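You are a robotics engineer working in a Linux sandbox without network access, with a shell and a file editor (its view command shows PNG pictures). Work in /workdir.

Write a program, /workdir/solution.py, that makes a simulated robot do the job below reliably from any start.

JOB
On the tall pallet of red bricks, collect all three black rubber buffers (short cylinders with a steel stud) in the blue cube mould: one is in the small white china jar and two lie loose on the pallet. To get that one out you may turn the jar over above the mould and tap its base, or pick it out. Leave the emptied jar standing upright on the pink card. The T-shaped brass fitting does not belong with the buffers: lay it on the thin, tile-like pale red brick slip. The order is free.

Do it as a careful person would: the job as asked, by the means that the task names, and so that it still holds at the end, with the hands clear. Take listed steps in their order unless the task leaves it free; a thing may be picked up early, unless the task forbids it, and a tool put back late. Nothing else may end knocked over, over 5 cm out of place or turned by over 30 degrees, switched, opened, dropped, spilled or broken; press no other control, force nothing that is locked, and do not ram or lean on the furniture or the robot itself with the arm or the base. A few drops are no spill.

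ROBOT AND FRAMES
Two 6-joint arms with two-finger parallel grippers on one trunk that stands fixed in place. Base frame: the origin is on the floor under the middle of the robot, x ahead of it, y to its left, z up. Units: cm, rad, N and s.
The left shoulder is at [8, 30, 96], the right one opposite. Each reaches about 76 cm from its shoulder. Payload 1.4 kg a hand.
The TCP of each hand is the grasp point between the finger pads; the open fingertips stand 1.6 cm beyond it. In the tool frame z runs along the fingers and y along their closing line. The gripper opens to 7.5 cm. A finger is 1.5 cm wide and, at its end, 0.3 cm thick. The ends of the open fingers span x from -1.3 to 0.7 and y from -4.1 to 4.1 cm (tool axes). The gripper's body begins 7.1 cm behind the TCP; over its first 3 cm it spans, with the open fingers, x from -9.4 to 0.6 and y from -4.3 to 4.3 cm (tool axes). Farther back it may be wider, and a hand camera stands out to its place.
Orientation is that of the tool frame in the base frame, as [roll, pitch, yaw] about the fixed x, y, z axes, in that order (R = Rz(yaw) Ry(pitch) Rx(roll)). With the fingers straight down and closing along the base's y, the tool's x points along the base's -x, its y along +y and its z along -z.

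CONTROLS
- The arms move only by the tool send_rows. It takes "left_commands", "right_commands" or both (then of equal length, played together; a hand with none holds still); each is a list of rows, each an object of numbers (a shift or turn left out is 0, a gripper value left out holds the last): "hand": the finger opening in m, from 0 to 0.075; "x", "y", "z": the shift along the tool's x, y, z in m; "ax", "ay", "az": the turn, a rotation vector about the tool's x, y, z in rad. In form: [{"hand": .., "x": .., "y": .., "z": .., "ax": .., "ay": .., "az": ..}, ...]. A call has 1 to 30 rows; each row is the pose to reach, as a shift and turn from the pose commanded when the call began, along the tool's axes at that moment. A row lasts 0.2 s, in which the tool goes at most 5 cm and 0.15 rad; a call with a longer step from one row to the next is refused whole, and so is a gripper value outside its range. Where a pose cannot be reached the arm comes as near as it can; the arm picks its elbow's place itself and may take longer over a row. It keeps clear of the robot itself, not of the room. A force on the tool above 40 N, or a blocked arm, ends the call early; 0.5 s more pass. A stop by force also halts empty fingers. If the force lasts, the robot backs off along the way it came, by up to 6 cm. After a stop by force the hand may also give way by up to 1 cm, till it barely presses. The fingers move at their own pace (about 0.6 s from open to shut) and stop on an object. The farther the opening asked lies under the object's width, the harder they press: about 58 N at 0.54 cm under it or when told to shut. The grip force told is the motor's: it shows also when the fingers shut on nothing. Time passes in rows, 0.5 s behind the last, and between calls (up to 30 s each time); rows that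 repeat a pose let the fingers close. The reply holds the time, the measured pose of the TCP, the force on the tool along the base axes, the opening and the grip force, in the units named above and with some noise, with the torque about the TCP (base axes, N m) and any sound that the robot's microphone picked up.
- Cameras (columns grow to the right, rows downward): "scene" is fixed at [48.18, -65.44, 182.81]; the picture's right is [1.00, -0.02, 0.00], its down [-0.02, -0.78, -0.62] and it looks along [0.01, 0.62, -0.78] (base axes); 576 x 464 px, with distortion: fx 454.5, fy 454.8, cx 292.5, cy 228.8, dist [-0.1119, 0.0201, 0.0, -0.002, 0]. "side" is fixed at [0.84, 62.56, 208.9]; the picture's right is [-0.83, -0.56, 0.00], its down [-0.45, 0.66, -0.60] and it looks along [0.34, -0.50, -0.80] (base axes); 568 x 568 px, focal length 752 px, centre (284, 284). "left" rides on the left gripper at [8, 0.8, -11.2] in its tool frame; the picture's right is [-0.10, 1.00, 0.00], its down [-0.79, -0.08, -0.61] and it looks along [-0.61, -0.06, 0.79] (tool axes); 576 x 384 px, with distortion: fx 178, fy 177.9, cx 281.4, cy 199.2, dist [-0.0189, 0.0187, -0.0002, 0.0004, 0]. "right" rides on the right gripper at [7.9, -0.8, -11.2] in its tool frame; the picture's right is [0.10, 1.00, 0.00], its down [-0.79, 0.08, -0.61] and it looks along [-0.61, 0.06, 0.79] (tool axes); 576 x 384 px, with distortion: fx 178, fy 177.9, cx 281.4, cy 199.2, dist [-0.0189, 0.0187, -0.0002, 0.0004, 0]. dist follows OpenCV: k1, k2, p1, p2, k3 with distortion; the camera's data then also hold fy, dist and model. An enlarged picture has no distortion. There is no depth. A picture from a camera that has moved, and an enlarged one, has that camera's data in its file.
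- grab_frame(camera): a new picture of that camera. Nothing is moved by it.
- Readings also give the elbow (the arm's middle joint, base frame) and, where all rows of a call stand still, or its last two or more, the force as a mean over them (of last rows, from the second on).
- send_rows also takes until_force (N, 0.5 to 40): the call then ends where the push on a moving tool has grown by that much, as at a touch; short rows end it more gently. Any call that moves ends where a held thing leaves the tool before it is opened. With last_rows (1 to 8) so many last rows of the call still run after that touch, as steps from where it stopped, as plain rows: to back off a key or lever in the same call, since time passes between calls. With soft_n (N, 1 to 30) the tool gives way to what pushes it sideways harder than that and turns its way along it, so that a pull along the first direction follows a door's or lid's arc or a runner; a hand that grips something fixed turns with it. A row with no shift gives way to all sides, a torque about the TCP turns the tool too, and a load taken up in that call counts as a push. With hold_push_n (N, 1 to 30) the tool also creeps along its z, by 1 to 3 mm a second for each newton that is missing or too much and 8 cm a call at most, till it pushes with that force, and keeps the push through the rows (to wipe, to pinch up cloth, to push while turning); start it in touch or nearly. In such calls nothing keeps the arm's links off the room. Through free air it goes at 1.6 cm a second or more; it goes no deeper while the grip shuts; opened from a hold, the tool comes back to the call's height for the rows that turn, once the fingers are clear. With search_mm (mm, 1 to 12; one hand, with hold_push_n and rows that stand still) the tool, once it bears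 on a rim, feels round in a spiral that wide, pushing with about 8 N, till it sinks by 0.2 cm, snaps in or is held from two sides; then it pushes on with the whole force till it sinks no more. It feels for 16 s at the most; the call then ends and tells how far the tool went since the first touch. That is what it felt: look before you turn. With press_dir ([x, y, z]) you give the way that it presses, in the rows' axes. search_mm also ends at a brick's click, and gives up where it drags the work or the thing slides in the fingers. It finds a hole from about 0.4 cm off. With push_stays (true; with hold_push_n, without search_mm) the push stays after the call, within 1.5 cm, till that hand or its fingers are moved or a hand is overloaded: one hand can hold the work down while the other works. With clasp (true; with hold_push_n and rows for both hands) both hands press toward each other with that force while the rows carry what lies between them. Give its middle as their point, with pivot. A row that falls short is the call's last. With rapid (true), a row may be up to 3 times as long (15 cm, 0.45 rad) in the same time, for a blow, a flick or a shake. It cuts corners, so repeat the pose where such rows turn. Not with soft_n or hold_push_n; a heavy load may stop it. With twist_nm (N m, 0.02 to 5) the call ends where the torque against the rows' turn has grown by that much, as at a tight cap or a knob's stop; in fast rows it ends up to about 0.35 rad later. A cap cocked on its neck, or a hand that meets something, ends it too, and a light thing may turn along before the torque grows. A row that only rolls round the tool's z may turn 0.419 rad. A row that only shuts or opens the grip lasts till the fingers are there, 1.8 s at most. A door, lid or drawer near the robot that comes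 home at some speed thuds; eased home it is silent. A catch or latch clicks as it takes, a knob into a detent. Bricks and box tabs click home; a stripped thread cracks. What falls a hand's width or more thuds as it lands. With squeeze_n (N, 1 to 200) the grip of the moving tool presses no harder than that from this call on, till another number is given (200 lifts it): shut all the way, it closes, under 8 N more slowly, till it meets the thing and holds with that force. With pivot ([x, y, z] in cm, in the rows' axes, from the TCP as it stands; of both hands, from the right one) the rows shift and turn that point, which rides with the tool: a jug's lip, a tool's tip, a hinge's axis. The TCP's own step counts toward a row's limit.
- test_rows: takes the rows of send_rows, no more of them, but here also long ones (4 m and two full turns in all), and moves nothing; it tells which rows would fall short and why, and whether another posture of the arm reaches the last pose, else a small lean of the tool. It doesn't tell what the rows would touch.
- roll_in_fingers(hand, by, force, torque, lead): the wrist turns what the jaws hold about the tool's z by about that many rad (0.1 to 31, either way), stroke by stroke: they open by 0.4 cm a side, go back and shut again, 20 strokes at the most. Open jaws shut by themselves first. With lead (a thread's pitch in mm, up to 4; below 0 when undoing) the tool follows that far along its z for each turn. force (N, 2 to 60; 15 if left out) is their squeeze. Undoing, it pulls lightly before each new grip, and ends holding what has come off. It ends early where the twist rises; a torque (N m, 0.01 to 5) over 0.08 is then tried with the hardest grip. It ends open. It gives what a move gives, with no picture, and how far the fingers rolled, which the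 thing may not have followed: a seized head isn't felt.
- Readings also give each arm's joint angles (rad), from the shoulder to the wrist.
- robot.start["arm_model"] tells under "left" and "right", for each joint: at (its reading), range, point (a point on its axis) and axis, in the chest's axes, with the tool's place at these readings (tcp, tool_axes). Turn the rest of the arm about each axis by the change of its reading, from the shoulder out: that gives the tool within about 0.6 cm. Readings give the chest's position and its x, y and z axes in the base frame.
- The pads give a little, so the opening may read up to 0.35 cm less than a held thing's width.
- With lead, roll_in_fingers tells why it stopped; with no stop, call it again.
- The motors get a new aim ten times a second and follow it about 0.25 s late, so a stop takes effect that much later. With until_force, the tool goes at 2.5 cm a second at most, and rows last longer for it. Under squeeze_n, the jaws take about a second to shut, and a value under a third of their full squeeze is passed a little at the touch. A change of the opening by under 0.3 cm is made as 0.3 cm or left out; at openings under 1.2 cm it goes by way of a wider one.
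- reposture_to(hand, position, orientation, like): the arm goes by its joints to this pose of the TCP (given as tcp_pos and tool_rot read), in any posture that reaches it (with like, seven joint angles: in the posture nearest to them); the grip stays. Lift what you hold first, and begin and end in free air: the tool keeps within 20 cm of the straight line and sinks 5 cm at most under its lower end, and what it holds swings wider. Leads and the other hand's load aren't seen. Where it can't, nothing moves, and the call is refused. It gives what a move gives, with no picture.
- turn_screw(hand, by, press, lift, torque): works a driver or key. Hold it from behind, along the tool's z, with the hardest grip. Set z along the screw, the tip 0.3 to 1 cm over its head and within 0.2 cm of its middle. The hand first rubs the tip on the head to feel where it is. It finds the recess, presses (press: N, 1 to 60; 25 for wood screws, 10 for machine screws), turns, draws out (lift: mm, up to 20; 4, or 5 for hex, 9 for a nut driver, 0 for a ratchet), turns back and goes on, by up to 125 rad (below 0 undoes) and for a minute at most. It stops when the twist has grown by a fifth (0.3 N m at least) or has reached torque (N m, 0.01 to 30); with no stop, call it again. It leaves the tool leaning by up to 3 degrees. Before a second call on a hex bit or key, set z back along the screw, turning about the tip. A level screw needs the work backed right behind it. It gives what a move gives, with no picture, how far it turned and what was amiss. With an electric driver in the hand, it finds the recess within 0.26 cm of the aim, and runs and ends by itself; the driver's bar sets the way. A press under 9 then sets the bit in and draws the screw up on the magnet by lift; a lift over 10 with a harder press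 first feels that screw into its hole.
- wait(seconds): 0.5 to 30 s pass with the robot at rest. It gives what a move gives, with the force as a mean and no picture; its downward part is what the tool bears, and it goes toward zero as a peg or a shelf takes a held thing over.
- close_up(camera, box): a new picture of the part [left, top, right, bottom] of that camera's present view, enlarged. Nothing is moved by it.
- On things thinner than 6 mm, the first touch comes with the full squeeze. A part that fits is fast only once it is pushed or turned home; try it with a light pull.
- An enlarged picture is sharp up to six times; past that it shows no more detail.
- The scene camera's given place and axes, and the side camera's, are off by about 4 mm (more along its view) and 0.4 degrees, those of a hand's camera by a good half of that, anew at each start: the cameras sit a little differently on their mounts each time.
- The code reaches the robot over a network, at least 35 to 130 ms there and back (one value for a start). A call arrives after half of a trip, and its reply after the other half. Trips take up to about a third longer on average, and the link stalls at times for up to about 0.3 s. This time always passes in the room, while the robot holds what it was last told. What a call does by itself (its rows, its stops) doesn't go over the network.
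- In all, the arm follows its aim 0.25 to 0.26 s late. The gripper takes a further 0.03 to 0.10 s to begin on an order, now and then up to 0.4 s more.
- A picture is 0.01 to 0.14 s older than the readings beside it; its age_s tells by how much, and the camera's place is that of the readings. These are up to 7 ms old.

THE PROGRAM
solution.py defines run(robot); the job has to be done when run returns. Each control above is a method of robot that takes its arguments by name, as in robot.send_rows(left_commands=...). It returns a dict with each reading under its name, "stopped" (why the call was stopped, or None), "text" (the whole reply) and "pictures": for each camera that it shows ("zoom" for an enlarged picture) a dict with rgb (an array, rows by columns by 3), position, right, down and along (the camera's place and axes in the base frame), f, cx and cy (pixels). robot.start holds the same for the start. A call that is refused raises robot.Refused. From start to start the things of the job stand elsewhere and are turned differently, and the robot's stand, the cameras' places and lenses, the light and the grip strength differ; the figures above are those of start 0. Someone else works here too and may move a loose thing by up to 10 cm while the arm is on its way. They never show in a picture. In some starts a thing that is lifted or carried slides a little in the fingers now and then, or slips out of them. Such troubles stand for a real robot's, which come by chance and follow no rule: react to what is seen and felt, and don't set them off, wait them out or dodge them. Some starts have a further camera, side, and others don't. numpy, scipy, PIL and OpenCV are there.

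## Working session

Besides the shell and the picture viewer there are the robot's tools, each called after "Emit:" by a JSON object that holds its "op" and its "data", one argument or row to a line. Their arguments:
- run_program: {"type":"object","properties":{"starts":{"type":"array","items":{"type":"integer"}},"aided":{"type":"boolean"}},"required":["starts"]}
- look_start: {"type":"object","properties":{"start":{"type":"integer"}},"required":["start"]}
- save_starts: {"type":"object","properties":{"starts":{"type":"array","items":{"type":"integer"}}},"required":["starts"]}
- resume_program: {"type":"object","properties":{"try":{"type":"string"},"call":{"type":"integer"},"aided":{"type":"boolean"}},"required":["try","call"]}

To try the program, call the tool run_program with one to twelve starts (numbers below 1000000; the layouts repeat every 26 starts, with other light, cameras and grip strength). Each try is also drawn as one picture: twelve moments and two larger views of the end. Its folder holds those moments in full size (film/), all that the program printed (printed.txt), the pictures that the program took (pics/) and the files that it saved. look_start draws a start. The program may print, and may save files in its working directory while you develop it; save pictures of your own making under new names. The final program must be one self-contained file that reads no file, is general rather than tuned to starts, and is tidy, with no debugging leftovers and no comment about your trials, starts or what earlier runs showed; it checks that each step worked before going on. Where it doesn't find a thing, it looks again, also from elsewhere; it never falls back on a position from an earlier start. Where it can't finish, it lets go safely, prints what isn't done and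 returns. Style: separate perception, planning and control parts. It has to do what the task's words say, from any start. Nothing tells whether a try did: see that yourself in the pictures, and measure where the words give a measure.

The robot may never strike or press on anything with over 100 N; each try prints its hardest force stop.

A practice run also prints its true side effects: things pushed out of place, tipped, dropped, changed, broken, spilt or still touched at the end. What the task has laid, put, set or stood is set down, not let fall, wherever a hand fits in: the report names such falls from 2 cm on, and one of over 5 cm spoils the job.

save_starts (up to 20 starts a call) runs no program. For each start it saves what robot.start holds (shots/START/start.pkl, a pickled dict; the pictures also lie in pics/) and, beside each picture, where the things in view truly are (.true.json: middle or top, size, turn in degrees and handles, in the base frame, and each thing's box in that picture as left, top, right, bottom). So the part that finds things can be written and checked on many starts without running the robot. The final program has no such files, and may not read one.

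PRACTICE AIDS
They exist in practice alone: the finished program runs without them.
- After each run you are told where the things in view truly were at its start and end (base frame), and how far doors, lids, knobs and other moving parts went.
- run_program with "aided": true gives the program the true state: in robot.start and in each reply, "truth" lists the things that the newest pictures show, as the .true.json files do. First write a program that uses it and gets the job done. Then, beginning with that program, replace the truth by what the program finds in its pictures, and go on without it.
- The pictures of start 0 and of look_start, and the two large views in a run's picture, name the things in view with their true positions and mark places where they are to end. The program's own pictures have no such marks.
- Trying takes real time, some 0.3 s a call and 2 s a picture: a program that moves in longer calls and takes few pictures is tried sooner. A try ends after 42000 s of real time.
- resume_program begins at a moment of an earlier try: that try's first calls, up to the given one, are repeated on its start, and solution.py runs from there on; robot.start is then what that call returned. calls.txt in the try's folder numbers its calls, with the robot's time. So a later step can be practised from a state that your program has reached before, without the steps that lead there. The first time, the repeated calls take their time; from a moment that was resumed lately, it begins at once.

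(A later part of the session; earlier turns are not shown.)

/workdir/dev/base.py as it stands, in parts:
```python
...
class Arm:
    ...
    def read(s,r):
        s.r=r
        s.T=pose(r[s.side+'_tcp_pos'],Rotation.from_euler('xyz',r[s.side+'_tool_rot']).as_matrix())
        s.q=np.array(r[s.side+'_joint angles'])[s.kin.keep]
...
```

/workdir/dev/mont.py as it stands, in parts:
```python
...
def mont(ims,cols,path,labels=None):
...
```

```bash
cd /workdir && cat src/40_kinematics.py src/50_planning.py
```

```text
# =============================================================================
# Kinematics
# =============================================================================

def tool_axes(heading, tilt):
    """The fingers point down, tilted up toward the heading, and close level across it."""
    return about(2, heading) @ about(1, np.pi - np.asarray(tilt))


class Kinematics:
    """One arm: base turn, shoulder, elbow, wrist pitch, wrist yaw and roll."""

    def __init__(self, model, chest):
        self.used = [i for i, (low, high) in enumerate(model['range']) if high > low]
        self.limits, at, points, axes = (np.array(model[key])[self.used]
                                         for key in ('range', 'at', 'point', 'axis'))
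        T, joints = np.eye(4), []
        for point, axis, change in zip(points + chest, unit(axes), [0, 0, 0, 0, np.pi / 2, 0] - at):
            R = turn(axis * change)
            T = T @ pose(point - R @ point, R)
            joints.append(apply(T, point[None])[0])
        base, shoulder, elbow, wrist, knuckle, roll = joints
        self.sign = np.sign(axes[0, 2])
        self.base = np.r_[base[:2], shoulder[2]]
        self.offset, self.upper = shoulder[0] - base[0], elbow[2] - shoulder[2]
        self.fore, self.link = np.linalg.norm(wrist - elbow), knuckle[2] - wrist[2]
        self.crook = np.arctan2(elbow[0] - wrist[0], wrist[2] - elbow[2])
        self.hand = apply(T, np.array([model['tcp']]) + chest)[0] - np.r_[roll[:2], knuckle[2]]

    def bearing(self, points):
        return np.arctan2(points[..., 1] - self.base[1], points[..., 0] - self.base[0])

    def joints(self, tools):
        """Joint angles for tool poses, and by how much the arm could still stretch."""
        R = tools[..., :3, :3]
        knuckle = tools[..., :3, 3] - R @ self.hand
        yaw = self.bearing(knuckle)
        M = about(2, -yaw) @ R
        pitch = np.arctan2(M[..., 0, 2], M[..., 2, 2]) % (2 * np.pi)
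        side = -np.arcsin(np.clip(M[..., 1, 2], -1, 1))
        roll = np.arctan2(M[..., 1, 0], M[..., 1, 1])
        out = np.linalg.norm((knuckle - self.base)[..., :2], axis=-1) - self.offset - self.link * np.sin(pitch)
        up = knuckle[..., 2] - self.base[2] - self.link * np.cos(pitch)
        span = np.hypot(out, up)
        bend = np.arccos(np.clip((span ** 2 - self.upper ** 2 - self.fore ** 2)
                                 / (2 * self.upper * self.fore), -1, 1))
        shoulder = np.arctan2(out, up) - np.arctan2(self.fore * np.sin(bend),
                                                    self.upper + self.fore * np.cos(bend))
        elbow = bend + self.crook
        angles = [self.sign * yaw, shoulder, elbow, pitch - shoulder - elbow,
                  np.pi / 2 + self.sign * side, self.sign * roll]
        return np.stack(angles, -1), self.upper + self.fore - span

    def place(self, angles):
        """Tool poses for joint angles, and the places of shoulder, elbow, wrist and knuckle."""
        yaw, shoulder, elbow, wrist, side, roll = np.moveaxis(angles, -1, 0)
        swing, pitch = about(2, self.sign * yaw), shoulder + elbow + wrist
        chain = [self.base + swing[..., 0] * self.offset]
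        for length, lean in ((self.upper, shoulder), (self.fore, shoulder + elbow - self.crook),
                             (self.link, pitch)):
            chain.append(chain[-1] + (swing @ about(1, lean))[..., 2] * length)
        R = swing @ about(1, pitch) @ about(0, self.sign * (side - np.pi / 2)) @ about(2, self.sign * roll)
        return pose(chain[-1] + R @ self.hand, R), np.stack(chain, -2)

    def strain(self, tools):
        """0 for poses well within reach, 1 at its end, more beyond."""
        angles, slack = self.joints(tools)
        room = np.minimum(angles - self.limits[:, 0], self.limits[:, 1] - angles).min(-1)
        return np.maximum(0, np.maximum(1 - slack / 1.6, 1 - room / (9 * DEG)))


# =============================================================================
# Planning
# =============================================================================

CLASH = 10.0                # cost of a pose that touches something or is at the end of the reach
RULED_OUT = 1000.0
HOVER = 9.0                 # how far the empty hand stays above a grip or a release when it travels


@dataclass
class Way:
    """A key pose of the tool and the way up from it. The fields may hold many ways.

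    Going up, the pivot draws back toward the arm's base by lean for each cm,
    and the tool tilts outward about it by rate for each cm.
    """
    key: np.ndarray
    pivot: np.ndarray
    bearing: np.ndarray
    lean: np.ndarray
    rate: np.ndarray

    def through(self, heights):
        heights = np.asarray(heights, float)
        swing = about(2, self.bearing)[..., None, :, :]
        tilt = swing @ about(1, -self.rate[..., None] * heights) @ np.swapaxes(swing, -1, -2)
        rise = (UP - swing[..., 0] * self.lean[..., None, None]) * heights[:, None]
        pivot, key = self.pivot[..., None, :], self.key[..., None, :, :]
        return pose(pivot + rise + rotate(tilt, key[..., :3, 3] - pivot), tilt @ key[..., :3, :3])

    def at(self, height):
        return self.through([height])[0]

    def between(self, start, end):
        return self.through(np.linspace(start, end, int(abs(end - start)) + 2)[1:])

    def select(self, index):
        return Way(*(values[index, ...] for values in vars(self).values()))


@dataclass(eq=False)
class Grip:
    """A way of taking a thing: the fingertips come down to a point of it and close there."""
    point: tuple            # in the thing's frame
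    width: float
    opening: float
    squeeze: float
    heading: float = None   # of the tool in the thing's frame; None if the thing is round
    cost: float = 0.0


GRIPS = {
    BUFFER: [Grip((0, 0, BUFFER_BODY + 0.2), 2 * STUD_RADIUS, 2.4, 60),
             Grip((0, 0, BUFFER_BODY + 0.45), 2 * STUD_RADIUS, 1.7, 60, cost=2.0)],
    JAR: [Grip((0, side * (JAR_MOUTH + JAR_RIM) / 2, JAR_HEIGHT - 2.4), JAR_RIM - JAR_MOUTH, 3.0, 35)
          for side in (-1, 1)],
    TEE: [Grip((0, 0.2, 0.3), 2 * TEE_REACH, 7.0, 45, k * np.pi / 2) for k in (1, 3)]
    + [Grip((0, 0.65, 0.3), TEE_REACH + TEE_RADIUS, 5.8, 45, k * np.pi) for k in (0, 1)],
}


@dataclass
class Site:
    """Where a kind of thing is set down, in the frame of the thing that receives it."""
    shape: Shape
    floor: float
    half: tuple             # how far its middle may lie off the site's middle
    lean: float             # how far it may lean when it is let go
    lift: float             # how high above the floor it may be let go
    raised: float           # how high it is lifted from where it stood
    lowered: float          # from how high it comes down to the site


SITES = {BUFFER: Site(MOULD, MOULD_FLOOR, (2.8, 2.8), 50 * DEG, 4.0, HOVER, 12.0),
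         JAR: Site(CARD, CARD_HEIGHT, (2.0, 0.3), 0.0, 0.0, 3.0, 3.0),
         TEE: Site(SLIP, SLIP_HEIGHT, (6.5, 2.4), 55 * DEG, 1.0, HOVER, 4.0)}


def heading_of(axes):
    return np.arctan2(-axes[..., 0, 1], axes[..., 1, 1])


class Planner:
    """Finds poses and paths for one arm in the world.

    as_read turns true tool poses into those that the arm has to be told.
    """

    GRASP_BOX = np.array([[-60, 60], [0, 72], [0, 2.6]]) * DEG

    def __init__(self, kinematics, as_read, world):
        self.kinematics, self.as_read, self.world = kinematics, as_read, world

    def crowding(self, tools, opening, load=None, skip=None, room=0.0):
        """For each run of tool poses (n x k), the cost of passing close to the solids.

        load holds the points of what is carried, in the tool frame. room is
        wanted on top of the usual gaps; with none, fingers and load may touch
        the flat surfaces.
        """
        fingers = finger_points(opening)
        links = self.kinematics.place(self.kinematics.joints(tools)[0])[1]
        elbow, wrist = links[..., 1:2, :], links[..., 2:3, :]
        groups = [(apply(tools, HAND_BALLS[:, :3]), HAND_BALLS[:, 3], 1.8),
                  (wrist + np.array([[0], [0.25], [0.5]]) * (elbow - wrist), LINK_RADIUS, 2.5),
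                  (apply(tools, fingers), 0.0, 1.1 - 0.1 * fingers[:, 2])]
        if load is not None:
            groups.append((apply(tools, load[..., None, :, :]), 0.0, 0.8))
        cost = np.zeros(len(tools))
        for solid in self.world.solids:
            flat, worst = solid.shape in FLAT, np.zeros(len(tools))
            for points, radii, wanted in groups[:2] if flat and not room else groups:
                bounds = points.reshape(-1, 3)
                nearest = np.clip(solid.middle, bounds.min(0), bounds.max(0))
                if solid is not skip and np.linalg.norm(nearest - solid.middle) < solid.shape.radius + 8 + room:
                    gaps = (solid.distance(points.astype(np.float32)) - radii) / (wanted + room / (1 + flat))
                    worst = np.maximum(worst, 1 - gaps.min((-1, -2)))
            cost += CLASH * worst ** 3
        if load is not None and self.world.stack:    # keep the load over the pallet
            middles = apply(inverse(self.world.stack.pose), groups[-1][0].mean(-2))
            cost += 0.2 * np.maximum(-middles[..., 0].min(-1) - (BOARD_WIDTH - 5), 0) ** 2
        return cost

    def way_cost(self, way, height, cost, opening, load, skip):
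        """The given costs of many ways, plus those of their reach and crowding."""
        tools = way.through(height * np.array([0, 0.12, 0.3, 0.5, 0.7, 1]))
        cost = cost + CLASH * self.kinematics.strain(self.as_read(tools)).max(-1) ** 3 + 8 * way.rate
        chosen = np.argsort(cost)[:240]
        chosen = chosen[cost[chosen] < 3 * CLASH]
        cost += RULED_OUT
        if len(chosen):
            cost[chosen] += self.crowding(tools[chosen], opening, load[chosen], skip) - RULED_OUT
        return cost

    def grasps(self, thing, grip, choices):
        """Ways to grip a thing; each choice is a heading off the bearing, a tilt and the way's rate."""
        swerve, tilt, rate = choices.T
        bearing = np.full(len(choices), self.kinematics.bearing(thing.place))
        yaw = bearing + swerve if grip.heading is None else np.full(len(choices), yaw_of(thing.pose))
        heading = yaw + (grip.heading or 0.0)
        tips = FINGER_SECTIONS[0, 0] * np.cos(tilt) + FINGER_EDGE * np.sin(tilt)
        centre = (thing.place + rotate(about(2, yaw), grip.point)
                  - PAD_AHEAD * about(2, heading)[..., 0] + UP * tips[:, None])
        return Way(pose(centre, tool_axes(heading, tilt)), thing.middle + 0 * centre, bearing, 0 * rate, rate)

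    def grasp_costs(self, thing, grip, choices):
        way = self.grasps(thing, grip, choices)
        load = apply(inverse(way.key) @ thing.pose, thing.shape.skin)
        cost = grip.cost + 0.8 * choices[:, 0] ** 2 + 0.3 * choices[:, 1]
        return self.way_cost(way, HOVER, cost, grip.opening, load, thing)

    def releases(self, shape, held, grip, choices):
        """Ways to set down a thing that has the pose held in the tool frame.

        Each choice is its place on the site, the heading off the bearing, its
        two leans, its height over the floor, and the way's lean and rate.
        """
        x, y, swerve, pitch, sideways, lift, lean, rate = choices.T
        site = SITES[shape]
        spot = apply(self.world.one(site.shape).pose, np.c_[x, y, 0 * x + site.floor])
        bearing = self.kinematics.bearing(spot)
        level = np.swapaxes(held[..., :3, :3], -1, -2)
        axes = (about(2, bearing + swerve) @ about(1, -pitch) @ about(0, sideways)
                @ about(2, -heading_of(level)) @ level)
        turned, fingers = pose(np.zeros(3), axes), finger_points(grip.opening)
        middle = apply(turned @ held, UP[None] * shape.height / 2)[:, 0]
        lowest = np.minimum(apply(turned @ held, shape.skin)[..., 2].min(-1),
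                            apply(turned, fingers[fingers[:, 2] > 0])[..., 2].min(-1) - 0.15)
        key = pose(spot - np.c_[middle[:, :2], lowest - lift], axes)
        return Way(key, key[:, :3, 3] + middle, bearing, lean, rate)

    def release_costs(self, thing, held, grip, choices):
        site = SITES[thing.shape]
        target = self.world.one(site.shape)
        way = self.releases(thing.shape, held, grip, choices)
        fall = np.maximum(way.pivot[:, 2] - (target.place[2] + site.floor + thing.shape.height / 2), 0)
        leaning = np.arccos(np.clip((way.key @ held)[:, 2, 2], -1, 1))
        cost = 0.6 * choices[:, 2] ** 2 + fall * (0.7 + 0.25 * fall) + 3 * leaning ** 2
        if site.shape is not MOULD:
            cost += 1.5 * ((choices[:, :2] / np.maximum(site.half, 1.5)) ** 2).sum(1)
        elif len(self.world.contents(target)) < 2:      # keep the near side free for those to come
            off = way.pivot[:, :2] - target.place[:2]
            ahead = off @ about(2, self.kinematics.bearing(target.place))[:2, 0]
            cost += 0.5 * (8 - ahead - np.linalg.norm(off, axis=1))
        load = apply(held, thing.shape.skin) + np.zeros((len(choices), 1, 1))
        return self.way_cost(way, max(site.lowered, 6.0), cost, grip.opening, load, thing)

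    @staticmethod
    def release_box(site):
        reach = np.array([*site.half, 60 * DEG, site.lean, site.lean])
        return np.r_[np.c_[-reach, reach], [[0, site.lift], [0, 0.8 * (site.lean > 0)], [0, 2.6 * DEG]]]

    def plan_transfer(self, thing, grip):
        """The grasp that is best together with its release, and the cost of both."""
        def cost(choices):
            total = self.grasp_costs(thing, grip, choices[:, :3])
            ok = total < RULED_OUT
            if ok.any():
                held = inverse(self.grasps(thing, grip, choices[ok, :3]).key) @ thing.pose
                total[ok] += self.release_costs(thing, held, grip, choices[ok, 3:])
            return np.where(ok, total, RULED_OUT + total)

        choice, total = search(cost, *np.r_[self.GRASP_BOX, self.release_box(SITES[thing.shape])].T, rounds=20)
        return choice[:3], total

    def refine_grasp(self, thing, grip, near):
        def cost(choices):
            return self.grasp_costs(thing, grip, choices) + 6 * (choices[:, 1] - near[1]) ** 2

        return search(cost, *self.GRASP_BOX.T, count=60, rounds=8, near=near)

    def plan_release(self, thing, held, grip, near=None):
        return search(lambda choices: self.release_costs(thing, held, grip, choices),
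                      *self.release_box(SITES[thing.shape]).T, count=160, rounds=28 if near is None else 14, near=near)

    def plan_path(self, start, end, opening, load=None):
        """Tool poses from start to end, arched as far as needed to pass clear of the solids."""
        first, last = (self.kinematics.joints(T)[0] for T in (start, end))
        low, high = self.kinematics.limits.T

        def poses(arches, shares):
            angles = first + shares[:, None] * (last - first) + np.zeros((len(arches), 1, 1))
            angles[..., 1:4] += arches[:, None] * np.sin(np.pi * shares)[:, None] ** 0.7
            angles[..., 2] = np.maximum(angles[..., 2], min(first[2], last[2], self.kinematics.crook + 0.4))
            return self.kinematics.place(np.clip(angles, low + 0.02, high - 0.02))[0]

        def cost(arches):
            tools = poses(arches, np.linspace(0.08, 0.92, 11))
            return self.crowding(tools, opening, load, room=2.5) + 2 * (arches ** 2).sum(1)

        arch = np.zeros((1, 3))
        if cost(arch)[0] > 0.3:
            arch = search(cost, [-0.7, -0.5, -0.6], [0, 0.8, 0.2], count=40, rounds=6, near=arch[0])[0][None]
        return np.r_[poses(arch, np.linspace(0, 1, 25)[1:-1])[0], [end]]

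    def retreat(self, tool, height):
        """The way straight up from wherever the tool is."""
        rates = np.linspace(0, 3 * DEG, 13)
        ways = Way(*(np.array([value] * len(rates)) for value in (
            tool, tool[:3, 3], self.kinematics.bearing(tool[:3, 3]), 0.0)), rates)
        strain = self.kinematics.strain(self.as_read(ways.through([height / 2, height]))).max(-1)
        return ways.select(np.argmin(strain ** 2 + rates)).between(0, height)
```

```bash
cd /workdir && cat src/60_control.py src/70_job.py dev/debug.py dev/lib.py dev/ed.py mk.sh dev/d1.py dev/p1.py dev/f1.py; ls runs
```

```text
# =============================================================================
# Control
# =============================================================================

BRISK, GENTLE = (3.5, 0.12), (1.0, 0.04)    # most that a row shifts and turns
ROWS_PER_CALL = 30
LAG_LIMIT = np.array([0.7, 0.7, 1.3, 0.04, 0.04, 0.04])


def photograph(robot, camera, gains, masks=(), focus=None, radius=0.0):
    """A camera's whole view, and an enlarged one of a ball about a point if that is in it."""
    views = [View(robot.grab_frame(camera=camera)['pictures'][camera], gains, masks)]
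    if focus is not None:
        (pixel,), (depth,) = views[0].project(focus[None])
        half = max(radius * views[0].focal[0] / max(depth, 5.0), 40)
        low, high = np.maximum(pixel - half, 0), np.minimum(pixel + half, views[0].size)
        if depth > 1 and (high - low).min() > half:
            reply = robot.close_up(camera=camera, box=[int(v) for v in (*low, *high)])
            views.append(View(reply['pictures']['zoom'], gains, masks))
    return views


def rows_through(poses, pace):
    """Poses along a path, one for each row, that start and end slowly."""
    steps = np.array([difference(b, a) for a, b in zip(poses, poses[1:])])
    lengths = np.maximum(np.linalg.norm(steps[:, :3], axis=1) / pace[0],
                         np.linalg.norm(steps[:, 3:], axis=1) / pace[1])
    marks = np.r_[0, np.cumsum(lengths + 1e-6)]
    shares = np.linspace(0, 1, int(np.ceil(1.3 * marks[-1])) + 1)[1:]
    shares -= 0.3 * np.sin(2 * np.pi * shares) / (2 * np.pi)
    places = np.minimum(np.interp(shares * marks[-1], marks, np.arange(len(marks))), len(steps) - 1e-9)
    return [nudged(poses[int(at)], steps[int(at)] * (at % 1)) for at in places]


class Arm:
    """One arm with its hand and camera. Poses given to it are true ones, as the camera tells them."""

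    def __init__(self, robot, side):
        start = robot.start
        self.robot, self.side = robot, side
        self.kinematics = Kinematics(start['arm_model'][side], np.array(start['chest position']))
        self.gains = white_balance(start['pictures'][side]['rgb'])
        self.note(start)
        self.aim = self.reading
        self.lag = np.zeros(6)      # how far the aim has to lie beyond a pose to get there
        self.error = np.zeros(6)    # true less read pose, in axes that turn with the arm's base
        self.looked_from = None

    def note(self, reply):
        self.reading = pose(reply[f'{self.side}_tcp_pos'],
                            Rotation.from_euler('xyz', reply[f'{self.side}_tool_rot']).as_matrix())
        self.opening = reply[f'{self.side}_gripper_width']

    def corrected(self, tools, sign):
        swing = about(2, self.kinematics.bearing(tools[..., :3, 3]))
        R = swing @ turn(sign * self.error[3:]) @ np.swapaxes(swing, -1, -2)
        return pose(tools[..., :3, 3] + sign * swing @ self.error[:3], R @ tools[..., :3, :3])

    def as_read(self, tools):
        return self.corrected(tools, -1)

    @property
    def tool(self):
        return self.corrected(self.reading, 1)

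    def send(self, aims, opening=None, **options):
        """Play rows; False if the arm was stopped or stayed far from its aim."""
        rows = []
        for aim in aims:
            step = inverse(self.aim) @ aim
            rows.append(dict(zip(('x', 'y', 'z', 'ax', 'ay', 'az'),
                                 map(float, np.r_[step[:3, 3] / 100, turn_of(step[:3, :3])]))))
            if opening is not None:
                rows[-1]['hand'] = opening / 100
        reply = self.robot.send_rows(**{f'{self.side}_commands': rows}, **options)
        self.note(reply)
        miss = difference(aims[-1], self.reading)
        arrived = not reply['stopped'] and np.linalg.norm(miss[:3]) < 3 and np.linalg.norm(miss[3:]) < 0.15
        self.aim, self.lag = (aims[-1], self.lag) if arrived else (self.reading, np.zeros(6))
        return arrived

    def follow(self, tools, pace=GENTLE, opening=None):
        aims = rows_through([self.aim] + [nudged(T, self.lag) for T in self.as_read(np.array(tools))], pace)
        return all(self.send(aims[i:i + ROWS_PER_CALL], opening) for i in range(0, len(aims), ROWS_PER_CALL))

    def settle(self, tool):
        """In free air, make up for the joints' give till the tool is at a pose."""
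        for _ in range(3):
            miss = difference(self.as_read(tool), self.reading)
            if np.linalg.norm(miss[:3]) < 0.15 and np.linalg.norm(miss[3:]) < 0.02:
                break
            self.lag = np.clip(self.lag + 0.9 * miss, -LAG_LIMIT, LAG_LIMIT)
            if not self.follow([tool]):
                return False
        return True

    def set_fingers(self, opening, **options):
        self.send([self.aim] * 2, opening, **options)

    def sight(self, focus=None, load=None):
        """Pictures from the hand, and how far off the hand's pose may be in them."""
        masks = [apply(self.reading, block) for block in hand_blocks(self.opening)]
        point = None if focus is None else apply(self.reading @ inverse(self.tool), focus.middle[None])[0]
        views = photograph(self.robot, self.side, self.gains, masks, point, focus and focus.shape.radius + 2.5)
        spread = np.r_[[1.0] * 3, [3.5 * DEG] * 3]
        if self.looked_from is not None:
            moved = difference(self.reading, self.looked_from)
            spread *= min(0.6, 0.2 + 0.015 * np.linalg.norm(moved[:3]) + 0.2 * np.linalg.norm(moved[3:]))
        return Sight(views, self.reading, difference(self.tool, self.reading)), spread

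    def adopt(self, sight):
        """Take over the pose error that was found in a sight."""
        swing = about(2, self.kinematics.bearing(self.reading[:3, 3]))
        self.error = (sight.error.reshape(2, 3) @ swing).ravel()
        self.looked_from = self.reading


# =============================================================================
# The job
# =============================================================================

NEAR = 3.0                  # height of the last look before a grip


class Job:
    def __init__(self, robot):
        self.robot = robot
        self.arms = [Arm(robot, side) for side in ('left', 'right')]
        self.world = World()

    def planner(self, arm):
        return Planner(arm.kinematics, arm.as_read, self.world)

    # ---- getting about ------------------------------------------------------

    def station(self, arm, bearing, reach, height, tilt):
        return pose(arm.kinematics.base * [1, 1, 0] + about(2, bearing) @ [reach, 0, height],
                    tool_axes(bearing, tilt * DEG))

    def unfold(self, arm):
        """Raise the hand straight up, clear of the pallet's edge."""
        x, y, z = arm.reading[:3, 3] - arm.kinematics.base * [1, 1, 0]
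        bearing, reach = np.arctan2(y, x), np.hypot(x, y)
        arm.follow([self.station(arm, bearing, reach, max(z, 100), 12),
                    self.station(arm, bearing, min(reach, 28), 116, 42)], BRISK)

    def travel(self, arm, tool, opening=None, load=None):
        arm.lag = np.zeros(6)
        path = self.planner(arm).plan_path(arm.tool, tool, opening or arm.opening, load)
        return arm.follow(path, BRISK, opening)

    def park(self, arm):
        rest = self.station(arm, np.sign(arm.kinematics.base[1]) * 10 * DEG, 26, 116, 42)
        if np.linalg.norm(arm.tool[:3, 3] - rest[:3, 3]) > 4:
            self.travel(arm, rest)

    # ---- looking ------------------------------------------------------------

    def look(self, arm, focus=None, load=None):
        sight, spread = arm.sight(focus)
        whole = sight
        if load is not None:
            sight = replace(sight, views=[view.behind(apply(arm.reading, load)) for view in sight.views])
        self.world.observe(sight, spread)
        arm.adopt(sight)
        trace('look', self, arm, sight, focus)
        return whole

    def overview(self, camera):
        """Look at the whole pallet through a fixed camera."""
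        gains = white_balance(self.robot.start['pictures'][camera]['rgb'])
        views = photograph(self.robot, camera, gains)
        sight = Sight(views, views[0].camera)
        self.world.discover(sight)
        self.world.map_stack(sight)
        trace('overview', self, None, sight, None)

    def survey(self, arm, swerve=0.0, reach=36.0, height=116.0, tilt=38.0):
        """Look at the pallet from a hand."""
        mould = self.world.one(MOULD)
        bearing = 0.6 * arm.kinematics.bearing(mould.place if mould else World.WORK_AREA) + swerve
        self.travel(arm, self.station(arm, bearing, reach, height, tilt), 7.5)
        sight = self.look(arm)
        self.world.discover(sight)
        jar = self.world.one(JAR)
        if jar and BUFFER in self.world.lacking() and not self.world.contents(jar):
            self.world.things.append(Thing(BUFFER, shifted(jar.pose, UP * JAR_FLOOR)))
        self.world.map_stack(sight)
        trace('survey', self, arm, sight, None)

    # ---- handling -----------------------------------------------------------

    def choose(self, thing):
        options = [(*self.planner(arm).plan_transfer(thing, grip), arm, grip)
                   for arm in self.arms for grip in GRIPS[thing.shape]]
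        choice, cost, arm, grip = min(options, key=lambda option: option[1])
        say('choose', thing.shape.name, thing.place, arm.side, GRIPS[thing.shape].index(grip), 'cost %.1f' % cost, choice / DEG)
        return (arm, grip, choice) if cost < RULED_OUT else None

    def sees(self, thing):
        """Whether the last look showed the thing, or the jar that it is in."""
        return any(t and t.seen > 0.2 and t.support > 0.55 for t in (thing, self.world.vessel_of(thing)))

    def pick(self, arm, thing, grip, choice):
        """Take the thing and lift it; its pose in the tool frame, or None."""
        planner, planned_at = self.planner(arm), thing.place

        def way():
            return planner.grasps(thing, grip, choice[None]).select(0)

        def still_there():
            self.look(arm, thing)
            if not self.sees(thing):
                self.world.forget(thing)
            return self.sees(thing) and np.linalg.norm(thing.place - planned_at) < 2.0

        if not (self.travel(arm, way().at(HOVER), grip.opening) and still_there()):
            return None
        choice, cost = planner.refine_grasp(thing, grip, choice)
        say('refined %.1f' % cost, choice / DEG)
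        if cost > 2 * CLASH:
            return None
        if not (arm.follow(way().between(HOVER + 1, NEAR)) and arm.settle(way().at(NEAR)) and still_there()):
            return self.back_off(arm, HOVER - NEAR)
        if not (arm.follow(way().between(NEAR + 1, 0)) and still_there()
                and np.linalg.norm(arm.tool[:3, 3] - way().key[:3, 3]) < 0.7):
            return self.back_off(arm, HOVER)
        say('at grip, off', arm.tool[:3, 3] - way().key[:3, 3])
        arm.set_fingers(0.0, squeeze_n=grip.squeeze)
        say('gripped', arm.opening)
        if not -0.45 < arm.opening - grip.width < 0.6 or arm.opening < 0.12:
            arm.set_fingers(grip.opening)
            return self.back_off(arm, HOVER)
        held = inverse(arm.tool) @ thing.pose
        held[1, 3] = (inverse(way().key) @ thing.pose)[1, 3]
        self.world.things.remove(thing)
        arm.lag = np.array([0, 0, 0.4, 0, 0, 0])
        arm.follow(shifted(way().between(0, SITES[thing.shape].raised), arm.tool[:3, 3] - way().key[:3, 3]))
        say('lifted', arm.opening)
        return held

    def back_off(self, arm, height):
        arm.lag = np.zeros(6)
        arm.follow(self.planner(arm).retreat(arm.tool, height))

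    def place(self, arm, thing, grip, held):
        """Set the held thing down at its site; False if it was lost on the way."""
        planner, site = self.planner(arm), SITES[thing.shape]
        target = self.world.one(site.shape)

        def way():
            return planner.releases(thing.shape, held, grip, choice[None]).select(0)

        def holding():
            return arm.opening > max(0.12, grip.width - 0.8)

        def measure():
            shown = held_pose(self.look(arm, target, apply(held, thing.shape.skin)), thing.shape, held)
            say('held', None if shown is None else difference(shown, held) / [1, 1, 1, DEG, DEG, DEG], arm.opening)
            return held if shown is None else shown

        choice = None
        for _ in range(2):
            if not holding():
                return False
            choice, cost = planner.plan_release(thing, held, grip, choice)
            say('release cost %.1f' % cost, choice / [1, 1, DEG, DEG, DEG, 1, 1, DEG])
            self.travel(arm, way().at(site.lowered), load=apply(held, thing.shape.skin))
            if not holding():
                return False
            held = measure()
        arm.follow(way().between(site.lowered + 1, NEAR - 1))
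        arm.settle(way().at(NEAR - 1))
        if not holding():
            return False
        held = measure()
        arm.follow(way().between(NEAR - 1, -0.15))
        say('at release, off', arm.tool[:3, 3] - way().key[:3, 3], arm.opening)
        if not holding():
            return False
        at = arm.tool @ held
        arm.set_fingers(grip.opening)
        middle = apply(at, UP[None] * thing.shape.height / 2)[0]
        thing.pose, thing.spread = flat_pose(*middle[:2], target.place[2] + site.floor, yaw_of(at)), 0.6
        self.world.things.append(thing)
        arm.lag = np.array([0, 0, 0.4, 0, 0, 0])
        arm.follow(way().between(0, max(site.lowered, 7.0)))
        self.look(arm, thing)
        return True

    def transfer(self, thing):
        for _ in range(3):
            arm, grip, choice = self.choose(thing)
            for other in self.arms:
                if other is not arm:
                    self.park(other)
            held = self.pick(arm, thing, grip, choice)
            if held is not None:
                if not self.place(arm, thing, grip, held):
                    say('LOST', thing.shape.name, arm.tool[:3, 3])
                    self.look(arm)
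                    self.back_off(arm, 5)
                    self.look(arm)
                return
            if thing not in self.world.things:
                say('NOT THERE')
                return

    def run(self):
        for arm in self.arms:
            self.unfold(arm)
        self.overview('scene')
        for arm in self.arms:
            self.survey(arm)
            self.park(arm)
        world = self.world
        say('lacking', [s.name for s in world.lacking()])
        jar = world.one(JAR)
        for thing in world.contents(jar) + [jar] + [b for b in world.all(BUFFER) if not holds(jar, b)] + world.all(TEE):
            self.transfer(thing)
        for arm in self.arms:
            self.park(arm)


def run(robot):
    Job(robot).run()


# ---- development only ----
import pickle, time
np.set_printoptions(precision=2, suppress=True, linewidth=200)
_N = [0]; _LOG = []; _OUT = open('trace.txt', 'w'); _ROBOT = [None]
def say(*a):
    print(*a, file=_OUT, flush=True)
def trace(tag, job, arm, sight, focus):
    _N[0] += 1
    ims = []
    for view in sight.views:
        im = view.rgb.copy(); m = np.isfinite(view.screen); im[m] = im[m] * 0.75 + np.array([0, 50, 0])
        cam = sight.camera(view)
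        for t in job.world.things:
            for pts, n, cue in outline_samples(view, cam, t):
                for p in view.project(apply(t.pose, pts), cam)[0]:
                    if abs(p).max() < 1e4: cv2.circle(im, (int(p[0] + .5), int(p[1] + .5)), 1, (255, 0, 0) if t.support > .66 else (255, 255, 0), -1)
        if job.world.stack and view is sight.views[0]:
            P = apply(job.world.stack.pose, np.r_[np.linspace([22, 0, 11.2], [0, 0, 11.2], 12), np.linspace([0, 0, 11.2], [0, -45, 11.2], 24), np.linspace([0, 0, 11.2], [0, 0, 0], 6)])
            px, d = view.project(P, cam)
            for p in px[d > 1]:
                if abs(p).max() < 1e4: cv2.circle(im, (int(p[0]), int(p[1])), 2, (0, 255, 255), -1)
        if arm:
            for p in view.project(apply(arm.reading, finger_points(arm.opening)[np.r_[:15, 70:85]]))[0]: cv2.circle(im, (int(p[0] + .5), int(p[1] + .5)), 1, (0, 255, 0), -1)
            im = im[::-1, ::-1]
        ims.append(cv2.resize(im, None, fx=384 / im.shape[0], fy=384 / im.shape[0], interpolation=cv2.INTER_AREA))
    cv2.imwrite('t%03d_%s.jpg' % (_N[0], tag), np.hstack(ims)[..., ::-1])
    say('#%d' % _N[0], tag, arm and arm.side[0], arm and 'tcp %s err %s' % (arm.tool[:3, 3].round(1), (arm.error / [1, 1, 1, DEG, DEG, DEG]).round(1)),
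        ' '.join('%s%s:%.1f/%.2f' % ('*' if t is focus else '', t.shape.name[:3], t.seen, t.support) for t in job.world.things if t.seen > 0), focus.place if focus else '')
_send = Arm.send
def _send2(self, aims, opening=None, **o):
    ok = _send(self, aims, opening, **o)
    r = _ROBOT[0].last
    extra = [l for l in r['text'].split('\n') if not l.startswith(('clock', 'left_', 'right_', 'chest', 'left joints', 'right joints', 'truth'))]
    say('   send %d t=%.1f rows %d' % (_ROBOT[0].n, r['clock'], len(aims)), self.side[0], 'aim-read', difference(aims[-1], self.reading) / [1, 1, 1, DEG, DEG, DEG], 'off', (self.reading[:3, 3] + self.lag[:3] - aims[-1][:3, 3]), 'F', r[self.side + '_force'], 'w', self.opening, r[self.side + '_finger_force'], '' if ok else 'NOT ARRIVED', r['stopped'] or '', ' | '.join(extra)[:300])
    return ok
Arm.send = _send2
class _Spy:
    def __init__(s, robot): s.robot = robot; s.n = 0; s.start = robot.start; s.Refused = robot.Refused
    def __getattr__(s, name):
        def call(**k):
            r = getattr(s.robot, name)(**k); s.n += 1; s.last = r
            _LOG.append((name, k, r))
            return r
        return call
_run = run
def run(robot):
    _ROBOT[0] = _Spy(robot); _LOG.append(('start', {}, robot.start))
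    try: _run(_ROBOT[0])
    finally: pickle.dump(_LOG, open('log.pkl', 'wb'))
import sys,glob,pickle,json,time; sys.path.insert(0,'/workdir/dev')
for _f in sorted(glob.glob('/workdir/src/*.py')): exec(compile(open(_f).read(),_f,'exec'))
from mont import mont
np.set_printoptions(precision=2,suppress=True,linewidth=200)
KIND={'rubber buffer':BUFFER,'empty cube mould':MOULD,'cube mould':MOULD,'sugar bowl':JAR,'index card':CARD,'brass tee':TEE,'brick slip':SLIP}
def true_things(tr):
    out=[]
    for t in tr:
        sh=KIND.get(t['name'])
        if t['name']=='facing brick' and t['centre'][2]>106: sh=THICK_BRICK
        if sh is None: continue
        T=flat_pose(t['centre'][0],t['centre'][1],t['foot_top_z'][0],t['yaw']*DEG)
        if sh is TEE: T=T@pose([0,-0.65,0])
        out.append(Thing(sh,T))
    return out
def draw(sight,view,things,S=1.0,col=(255,0,0),im=None):
    if im is None:
        im=view.rgb.copy(); m=np.isfinite(view.screen); im[m]=im[m]*0.7+np.array([0,60,0])
        im=cv2.resize(im,None,fx=S,fy=S)
    cam=sight.camera(view)
    for t in things:
        for pts,n,cue in outline_samples(view,cam,t):
            px,d=view.project(apply(t.pose,pts),cam)
            for p in px:
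                if abs(p).max()<1e4: cv2.circle(im,(int((p[0]+.5)*S),int((p[1]+.5)*S)),1,col,-1)
    return im
def tool_of(r,side): return pose(r[side+'_tcp_pos'],Rotation.from_euler('xyz',r[side+'_tool_rot']).as_matrix())
def load_sights(path,start):
    L=pickle.load(open(path,'rb')); st=pickle.load(open(f'/workdir/shots/{start}/start.pkl','rb'))
    out=[]
    for l in L[1:]:
        side=l[1]; g=white_balance(st['pictures'][side]['rgb'])
        pic=list(l[2]['pictures'].values())[0]
        if len(l)==4:
            T=tool_of(l[3],side); masks=[apply(T,b) for b in hand_blocks(l[3][side+'_gripper_width'])]
            s=Sight([View(pic,g,masks)],T); s.tag=l[0]; s.side=side; s.truth=l[2]['truth']; s.q=np.array(l[3][side+'_joint angles']); out.append(s)
        else: s.views.append(View(pic,g,masks))
    return out
def start_truth(n):
    th={}
    for f in glob.glob(f'/workdir/shots/{n}/pics/000_*.true.json'):
        for t in json.load(open(f))['things']: th[(t['name'],tuple(t['centre']))]=t
    return list(th.values())
def start_of(n): return pickle.load(open(f'/workdir/shots/{n}/start.pkl','rb'))
def sub(path,*pairs):
    s=open(path).read()
    for a,b in pairs:
        assert a in s,(path,a)
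        s=s.replace(a,b)
    open(path,'w').write(s)
def cut(path,a,b,new):
    s=open(path).read(); i=s.index(a); j=s.index(b,i) if b else len(s)
    open(path,'w').write(s[:i]+new+s[j:])
#!/bin/bash
cd /workdir; cat src/*.py dev/debug.py > solution.py; python -m pyflakes solution.py 2>/dev/null | head
exec(open('/workdir/dev/lib.py').read())
ims=[];cam=sys.argv[1]
for n in map(int,sys.argv[2:]):
    st=start_of(n); T=true_things(start_truth(n)); pic=st['pictures'][cam]
    v=View(pic,white_balance(pic['rgb'])); s=Sight([v],v.camera); t0=time.time()
    W=World(); W.discover(s); W.map_stack(s); out=[]
    for f in W.things:
        d=min([np.linalg.norm(f.place-t.place) for t in T if t.shape is f.shape]+[99])
        out.append('%s%s %.2f'%('' if d<2.5 or f.shape is THICK_BRICK else '!!',f.shape.name[:4],f.support))
    print(n,'%.0fs'%(time.time()-t0),'  '.join(out),'LACK',[x.name for x in W.lacking() if x is not BUFFER or len(W.all(BUFFER))<2])
    im=draw(s,v,W.things)
    if W.stack:
        P=apply(W.stack.pose,np.array([[22,0,11.2],[0,0,11.2],[0,-45,11.2],[0,0,11.2],[0,0,0]]))
        cv2.polylines(im,[v.project(P)[0].astype(np.int32)],False,(0,255,0),1)
    ims.append(im)
mont(ims,3,'v/a.png',sys.argv[2:])
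exec(open('/workdir/dev/lib.py').read())
for n in map(int,sys.argv[1:]):
    st=start_of(n); W=World(); W.things=true_things(start_truth(n))
    for cam in ('scene','side'):
        if cam in st['pictures']:
            pic=st['pictures'][cam]; v=View(pic,white_balance(pic['rgb'])); s=Sight([v],v.camera)
            if not W.one(THICK_BRICK) and W.one(SLIP): W.things+=[t for t in find(s,SLIP,W.one(SLIP).place,30,[]) if t.shape is THICK_BRICK][:1]
            W.map_stack(s)
    K={s:Kinematics(st['arm_model'][s],np.array(st['chest position'])) for s in ('left','right')}
    print('==',n,[t.name for t in W.lacking()],'stack',W.stack.place[:2],'%.0f'%(yaw_of(W.stack.pose)/DEG),'mould in stack',apply(inverse(W.stack.pose),W.one(MOULD).place[None])[0][:2])
    B=sorted(W.all(BUFFER),key=lambda t:(-t.place[2].round(),t.place[0]))
    for t in B[:1]+W.all(JAR)+B[1:]+W.all(TEE):
        site=SITES[t.shape]; tg=W.one(site.shape)
        if not tg: continue
        res=[]; t0=time.time()
        for s in K:
            P=Planner(K[s],lambda T:T,W)
            for g in GRIPS[t.shape]:
                c,tot=P.plan_transfer(t,g); res.append((tot,s,g,c,P))
        tot,s,g,c,P=min(res,key=lambda r:r[0]); t1=time.time()
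        c,gc=P.refine_grasp(t,g,c)
        w=P.grasps(t,g,c[None]).select(0); held=inverse(w.key)@t.pose; W.things.remove(t)
        c2,tot2=P.plan_release(t,held,g)
        w2=P.releases(t.shape,held,g,c2[None]).select(0)
        print('%-6s'%t.shape.name,t.place[:2].round(),s[0],GRIPS[t.shape].index(g),'cost %.1f g %.1f r %.1f'%(tot,gc,tot2),'sw %.0f tilt %.0f rate %.1f'%tuple(c/DEG),'| xy',c2[:2].round(1),(c2[2:5]/DEG).round(),'lift %.1f lean %.1f rate %.1f'%(c2[5],c2[6],c2[7]/DEG),'t %.0f %.0f'%(t1-t0,time.time()-t1))
        t.pose=flat_pose(*w2.pivot[:2],tg.place[2]+site.floor,yaw_of(w2.key@held)); W.things.append(t)
exec(open('/workdir/dev/lib.py').read())
rows=[]
for d in sys.argv[1:]:
    L=pickle.load(open(d+'/log.pkl','rb')); st=L[0][2]
    for side in ('left','right'):
        K=Kinematics(st['arm_model'][side],np.array(st['chest position'])); aim=tool_of(st,side); last=K.joints(aim)[0]; D=[]
        for n,k,r in L[1:]:
            if n!='send_rows' or side+'_commands' not in k: continue
            A=[aim@pose([w['x']*100,w['y']*100,w['z']*100],turn([w['ax'],w['ay'],w['az']])) for w in k[side+'_commands']]
            Q=K.joints(np.array([aim]+A))[0]; aim=A[-1]; q=K.joints(tool_of(r,side))[0]
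            dq=Q[-1]-Q[max(0,len(Q)-5)]
            D.append(np.r_[(Q[-1]-q)/DEG,dq/DEG,q/DEG,(np.array(r[side+'_joint angles'])[K.used]-q)/DEG]); last=q
        D=np.array(D); out=''
        for j in range(6):
            p=D[D[:,6+j]>1.2,j]; m=D[D[:,6+j]<-1.2,j]
            out+=' | %5.2f±%.2f %5.2f±%.2f'%(np.median(p) if len(p) else 9,p.std() if len(p) else 0,np.median(m) if len(m) else 9,m.std() if len(m) else 0)
        print(d[-7:],side[0],out); rows.append(D)
D=np.concatenate(rows); print('joint reading less ik',D[:,18:].mean(0),D[:,18:].std(0))
im=np.full((600,1200,3),255,np.uint8)
for j in range(6):
    ox,oy=200+400*(j%3),150+300*(j//3); cv2.line(im,(ox-190,oy),(ox+190,oy),(0,0,0)); cv2.line(im,(ox,oy-140),(ox,oy+140),(0,0,0))
    for k,R in enumerate(rows):
        for r in R: cv2.circle(im,(int(ox+np.clip(r[6+j]*25,-190,190)),int(oy-np.clip(r[j]*90,-140,140))),2,[(255,0,0),(0,150,0),(0,0,255),(200,120,0)][k//2%4],-1)
cv2.imwrite('v/a.png',im)
003_start7
004_start7
005_start1
005_start12
005_start7
006_start0
007_start0
007_start12
007_start3
007_start4
```

```bash
cd /workdir && grep -v '^   send' runs/007_start3/trace.txt | cut -c1-220 | head -40; cat dev/mont.py
```

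```text
#1 overview None None mou:1.0/0.97 jar:1.0/0.84 thi:1.0/1.00 sli:1.0/1.00 car:0.9/1.00 tee:1.0/0.88 buf:1.0/0.93 buf:1.0/0.92 
#2 look l tcp [ 39.5  16.1 116.8] err [ 0.5 -0.9  0.8  0.6 -1.4 -0.8] mou:1.0/0.93 jar:0.7/0.66 thi:0.4/0.75 sli:0.6/1.00 car:0.6/0.97 tee:1.0/0.94 buf:1.0/0.92 buf:1.0/0.93 
#3 survey l tcp [ 39.5  16.1 116.8] err [ 0.5 -0.9  0.8  0.6 -1.4 -0.8] mou:1.0/0.93 jar:0.7/0.66 thi:0.4/0.75 sli:0.6/1.00 car:0.6/0.97 tee:1.0/0.94 buf:1.0/0.92 buf:1.0/0.93 
#4 look r tcp [ 40.3 -20.4 115.6] err [-0.3 -2.  -0.2 -0.   2.8  0.7] mou:0.9/0.79 jar:1.0/0.85 thi:0.5/0.88 sli:0.9/1.00 car:1.0/1.00 tee:0.2/1.00 buf:1.0/0.93 buf:0.2/1.00 buf:0.3/0.85 
#5 survey r tcp [ 40.3 -20.4 115.6] err [-0.3 -2.  -0.2 -0.   2.8  0.7] mou:0.9/0.79 jar:1.0/0.85 thi:0.5/0.88 sli:0.9/1.00 car:1.0/1.00 tee:0.2/1.00 buf:1.0/0.93 buf:0.2/1.00 buf:0.3/0.85 
lacking []
choose buffer [ 51.52 -17.57  95.3 ] right 0 cost 6.5 [38.08 21.97  1.3 ]
#6 look r tcp [ 51.  -18.2 109. ] err [-0.  -1.8 -0.5 -0.6  2.8  1.3] mou:0.7/0.81 jar:1.0/0.79 thi:0.6/0.53 sli:0.4/0.90 *buf:0.4/1.00 [ 51.53 -17.4   95.3 ]
refined 1.5 [36.83 18.8   1.43]
#7 look r tcp [ 50.9 -18.  103.2] err [-0.3 -1.9 -0.2 -0.4  2.4  0.9] mou:0.6/0.81 jar:0.7/0.72 thi:0.2/0.36 car:0.1/1.00 *buf:0.3/0.83 [ 51.44 -17.44  95.3 ]
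#8 look r tcp [ 51.4 -17.7 100.3] err [-0.3 -1.8 -0.2 -1.   2.7  0.8] mou:0.4/0.72 jar:0.6/0.90 car:0.1/1.00 *buf:0.2/0.71 [ 51.34 -17.51  95.3 ]
at grip, off [0.37 0.25 0.2 ]
gripped 0.58
lifted 0.58
release cost 3.3 [  1.87  -1.96 -23.1   15.49   6.84   0.78   0.48   0.65]
#9 look r tcp [ 46.7  -4.7 113.2] err [-0.6 -1.6 -0.4 -0.7  3.3  0.1] *mou:0.8/0.86 jar:0.8/0.48 thi:0.8/0.89 sli:0.8/0.98 car:0.1/1.00 tee:0.6/0.90 buf:1.0/0.94 buf:1.0/0.94 [51.19 -2.36 94.5 ]
held [-0.53 -0.05  1.31 -1.38  1.2  -3.19] 0.58
release cost 2.0 [  2.11  -2.09 -23.2   12.75   7.33   0.     0.42   0.72]
#10 look r tcp [ 46.7  -4.2 113.2] err [-0.6 -1.6 -0.4 -0.8  3.3 -0. ] *mou:0.7/0.83 jar:0.8/0.48 thi:0.8/0.88 sli:0.9/0.98 tee:0.6/0.94 buf:1.0/0.94 buf:1.0/0.94 [51.17 -2.37 94.5 ]
held [ 0.1  -0.12 -0.24  0.77 -1.44 -1.15] 0.58
#11 look r tcp [ 50.7  -1.4 102.7] err [-0.9 -1.3 -0.5 -1.1  2.5  0.1] *mou:0.8/0.95 jar:0.4/0.74 thi:0.2/0.29 sli:0.2/0.50 tee:0.4/0.98 buf:0.9/0.86 [51.04 -2.39 94.5 ]
held None 0.58
at release, off [-0.01  0.04  0.9 ] 0.58
#12 look r tcp [ 47.5  -3.9 113. ] err [-0.6 -1.6 -0.4 -0.6  3.3  0.1] mou:0.8/0.91 jar:0.8/0.48 thi:0.7/0.84 sli:0.8/0.95 tee:0.6/0.92 buf:1.0/0.94 buf:1.0/0.92 *buf:0.3/0.83 [53.21  0.09 95.3 ]
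choose jar [ 51.52 -17.6   94.5 ] right 1 cost 0.2 [ 0.01 32.39  0.01]
#13 look r tcp [ 50.  -13.9 109. ] err [-0.4 -1.5 -0.2 -0.7  3.   0.5] mou:0.9/0.84 *jar:1.0/0.57 thi:1.0/0.76 sli:0.3/0.88 car:0.3/1.00 buf:0.5/0.69 buf:0.1/1.00 [ 51.41 -17.54  94.5 ]
refined 0.2 [ 0.83 31.77  0.  ]
#14 look r tcp [ 49.6 -14.2 103.2] err [-0.7 -1.3 -0.2 -1.2  2.   0.1] mou:0.8/0.84 *jar:0.9/0.49 thi:0.7/0.53 sli:0.2/1.00 car:0.3/0.79 buf:0.5/0.80 [ 51.41 -17.54  94.5 ]
NOT THERE
choose buffer [51.29 19.81 94.5 ] left 0 cost 4.3 [21.06 39.14  0.6 ]
#15 look l tcp [ 50.3  20.1 107.6] err [ 0.5 -0.8  0.4 -0.6 -1.  -1.7] mou:0.3/0.88 thi:0.2/0.71 sli:1.0/0.68 tee:1.0/0.92 *buf:1.0/0.96 buf:1.0/0.92 [51.3  19.78 94.5 ]
refined 0.2 [-4.51 35.76  0.07]
#16 look l tcp [ 50.8  19.7 102.2] err [ 0.6 -1.   0.3 -0.  -1.6 -1.5] mou:0.9/0.84 thi:0.9/0.35 sli:0.8/0.77 tee:1.0/0.96 *buf:1.0/0.94 buf:0.8/0.87 [51.27 19.76 94.5 ]
#17 look l tcp [50.9 20.  99.7] err [ 0.6 -1.   0.3  0.1 -1.6 -1.6] mou:0.8/0.82 thi:0.8/0.38 sli:0.6/0.42 tee:1.0/0.95 *buf:0.9/0.95 buf:0.4/0.85 [51.3  19.78 94.5 ]
at grip, off [0.08 0.05 0.39]
gripped 0.61
lifted 0.61
release cost 3.3 [-2.16 -2.41 10.97  6.97 -4.01  0.92  0.71  1.49]
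#18 look l tcp [ 45.4   0.7 112.5] err [ 0.9 -1.6  0.5  1.1 -1.2 -0.2] *mou:0.6/0.89 thi:0.9/0.48 sli:0.5/0.77 car:1.0/0.68 buf:0.4/0.79 [51.18 -2.62 94.5 ]
held [-0.51 -0.4   0.86  1.33 -0.91  3.35] 0.61
import sys,pickle,cv2,numpy as np
def mont(ims,cols,path,labels=None):
    h=max(i.shape[0] for i in ims); w=max(i.shape[1] for i in ims)
    rows=(len(ims)+cols-1)//cols
    M=np.zeros((rows*h,cols*w,3),np.uint8)
    for k,i in enumerate(ims):
        i=np.ascontiguousarray(i).copy()
        if labels: 
            cv2.putText(i,str(labels[k]),(5,20),0,0.7,(0,0,0),4); cv2.putText(i,str(labels[k]),(5,20),0,0.7,(255,255,0),2)
        M[k//cols*h:k//cols*h+i.shape[0],k%cols*w:k%cols*w+i.shape[1]]=i
    cv2.imwrite(path,M[...,::-1])
if __name__=='__main__':
    cam=sys.argv[1]; ss=[int(x) for x in sys.argv[3:]]
    mont([pickle.load(open(f'shots/{s}/start.pkl','rb'))['pictures'][cam]['rgb'] for s in ss],3,sys.argv[2],ss)
```

```bash
cd /workdir && python - <<'E'
exec(open('dev/lib.py').read())
ims=[cv2.imread(f'runs/007_start3/{f}')[...,::-1] for f in ('t013_look.jpg','t014_look.jpg','t010_look.jpg')]
mont(ims,1,'v/a.png')
E
```

```text
(no output)
```

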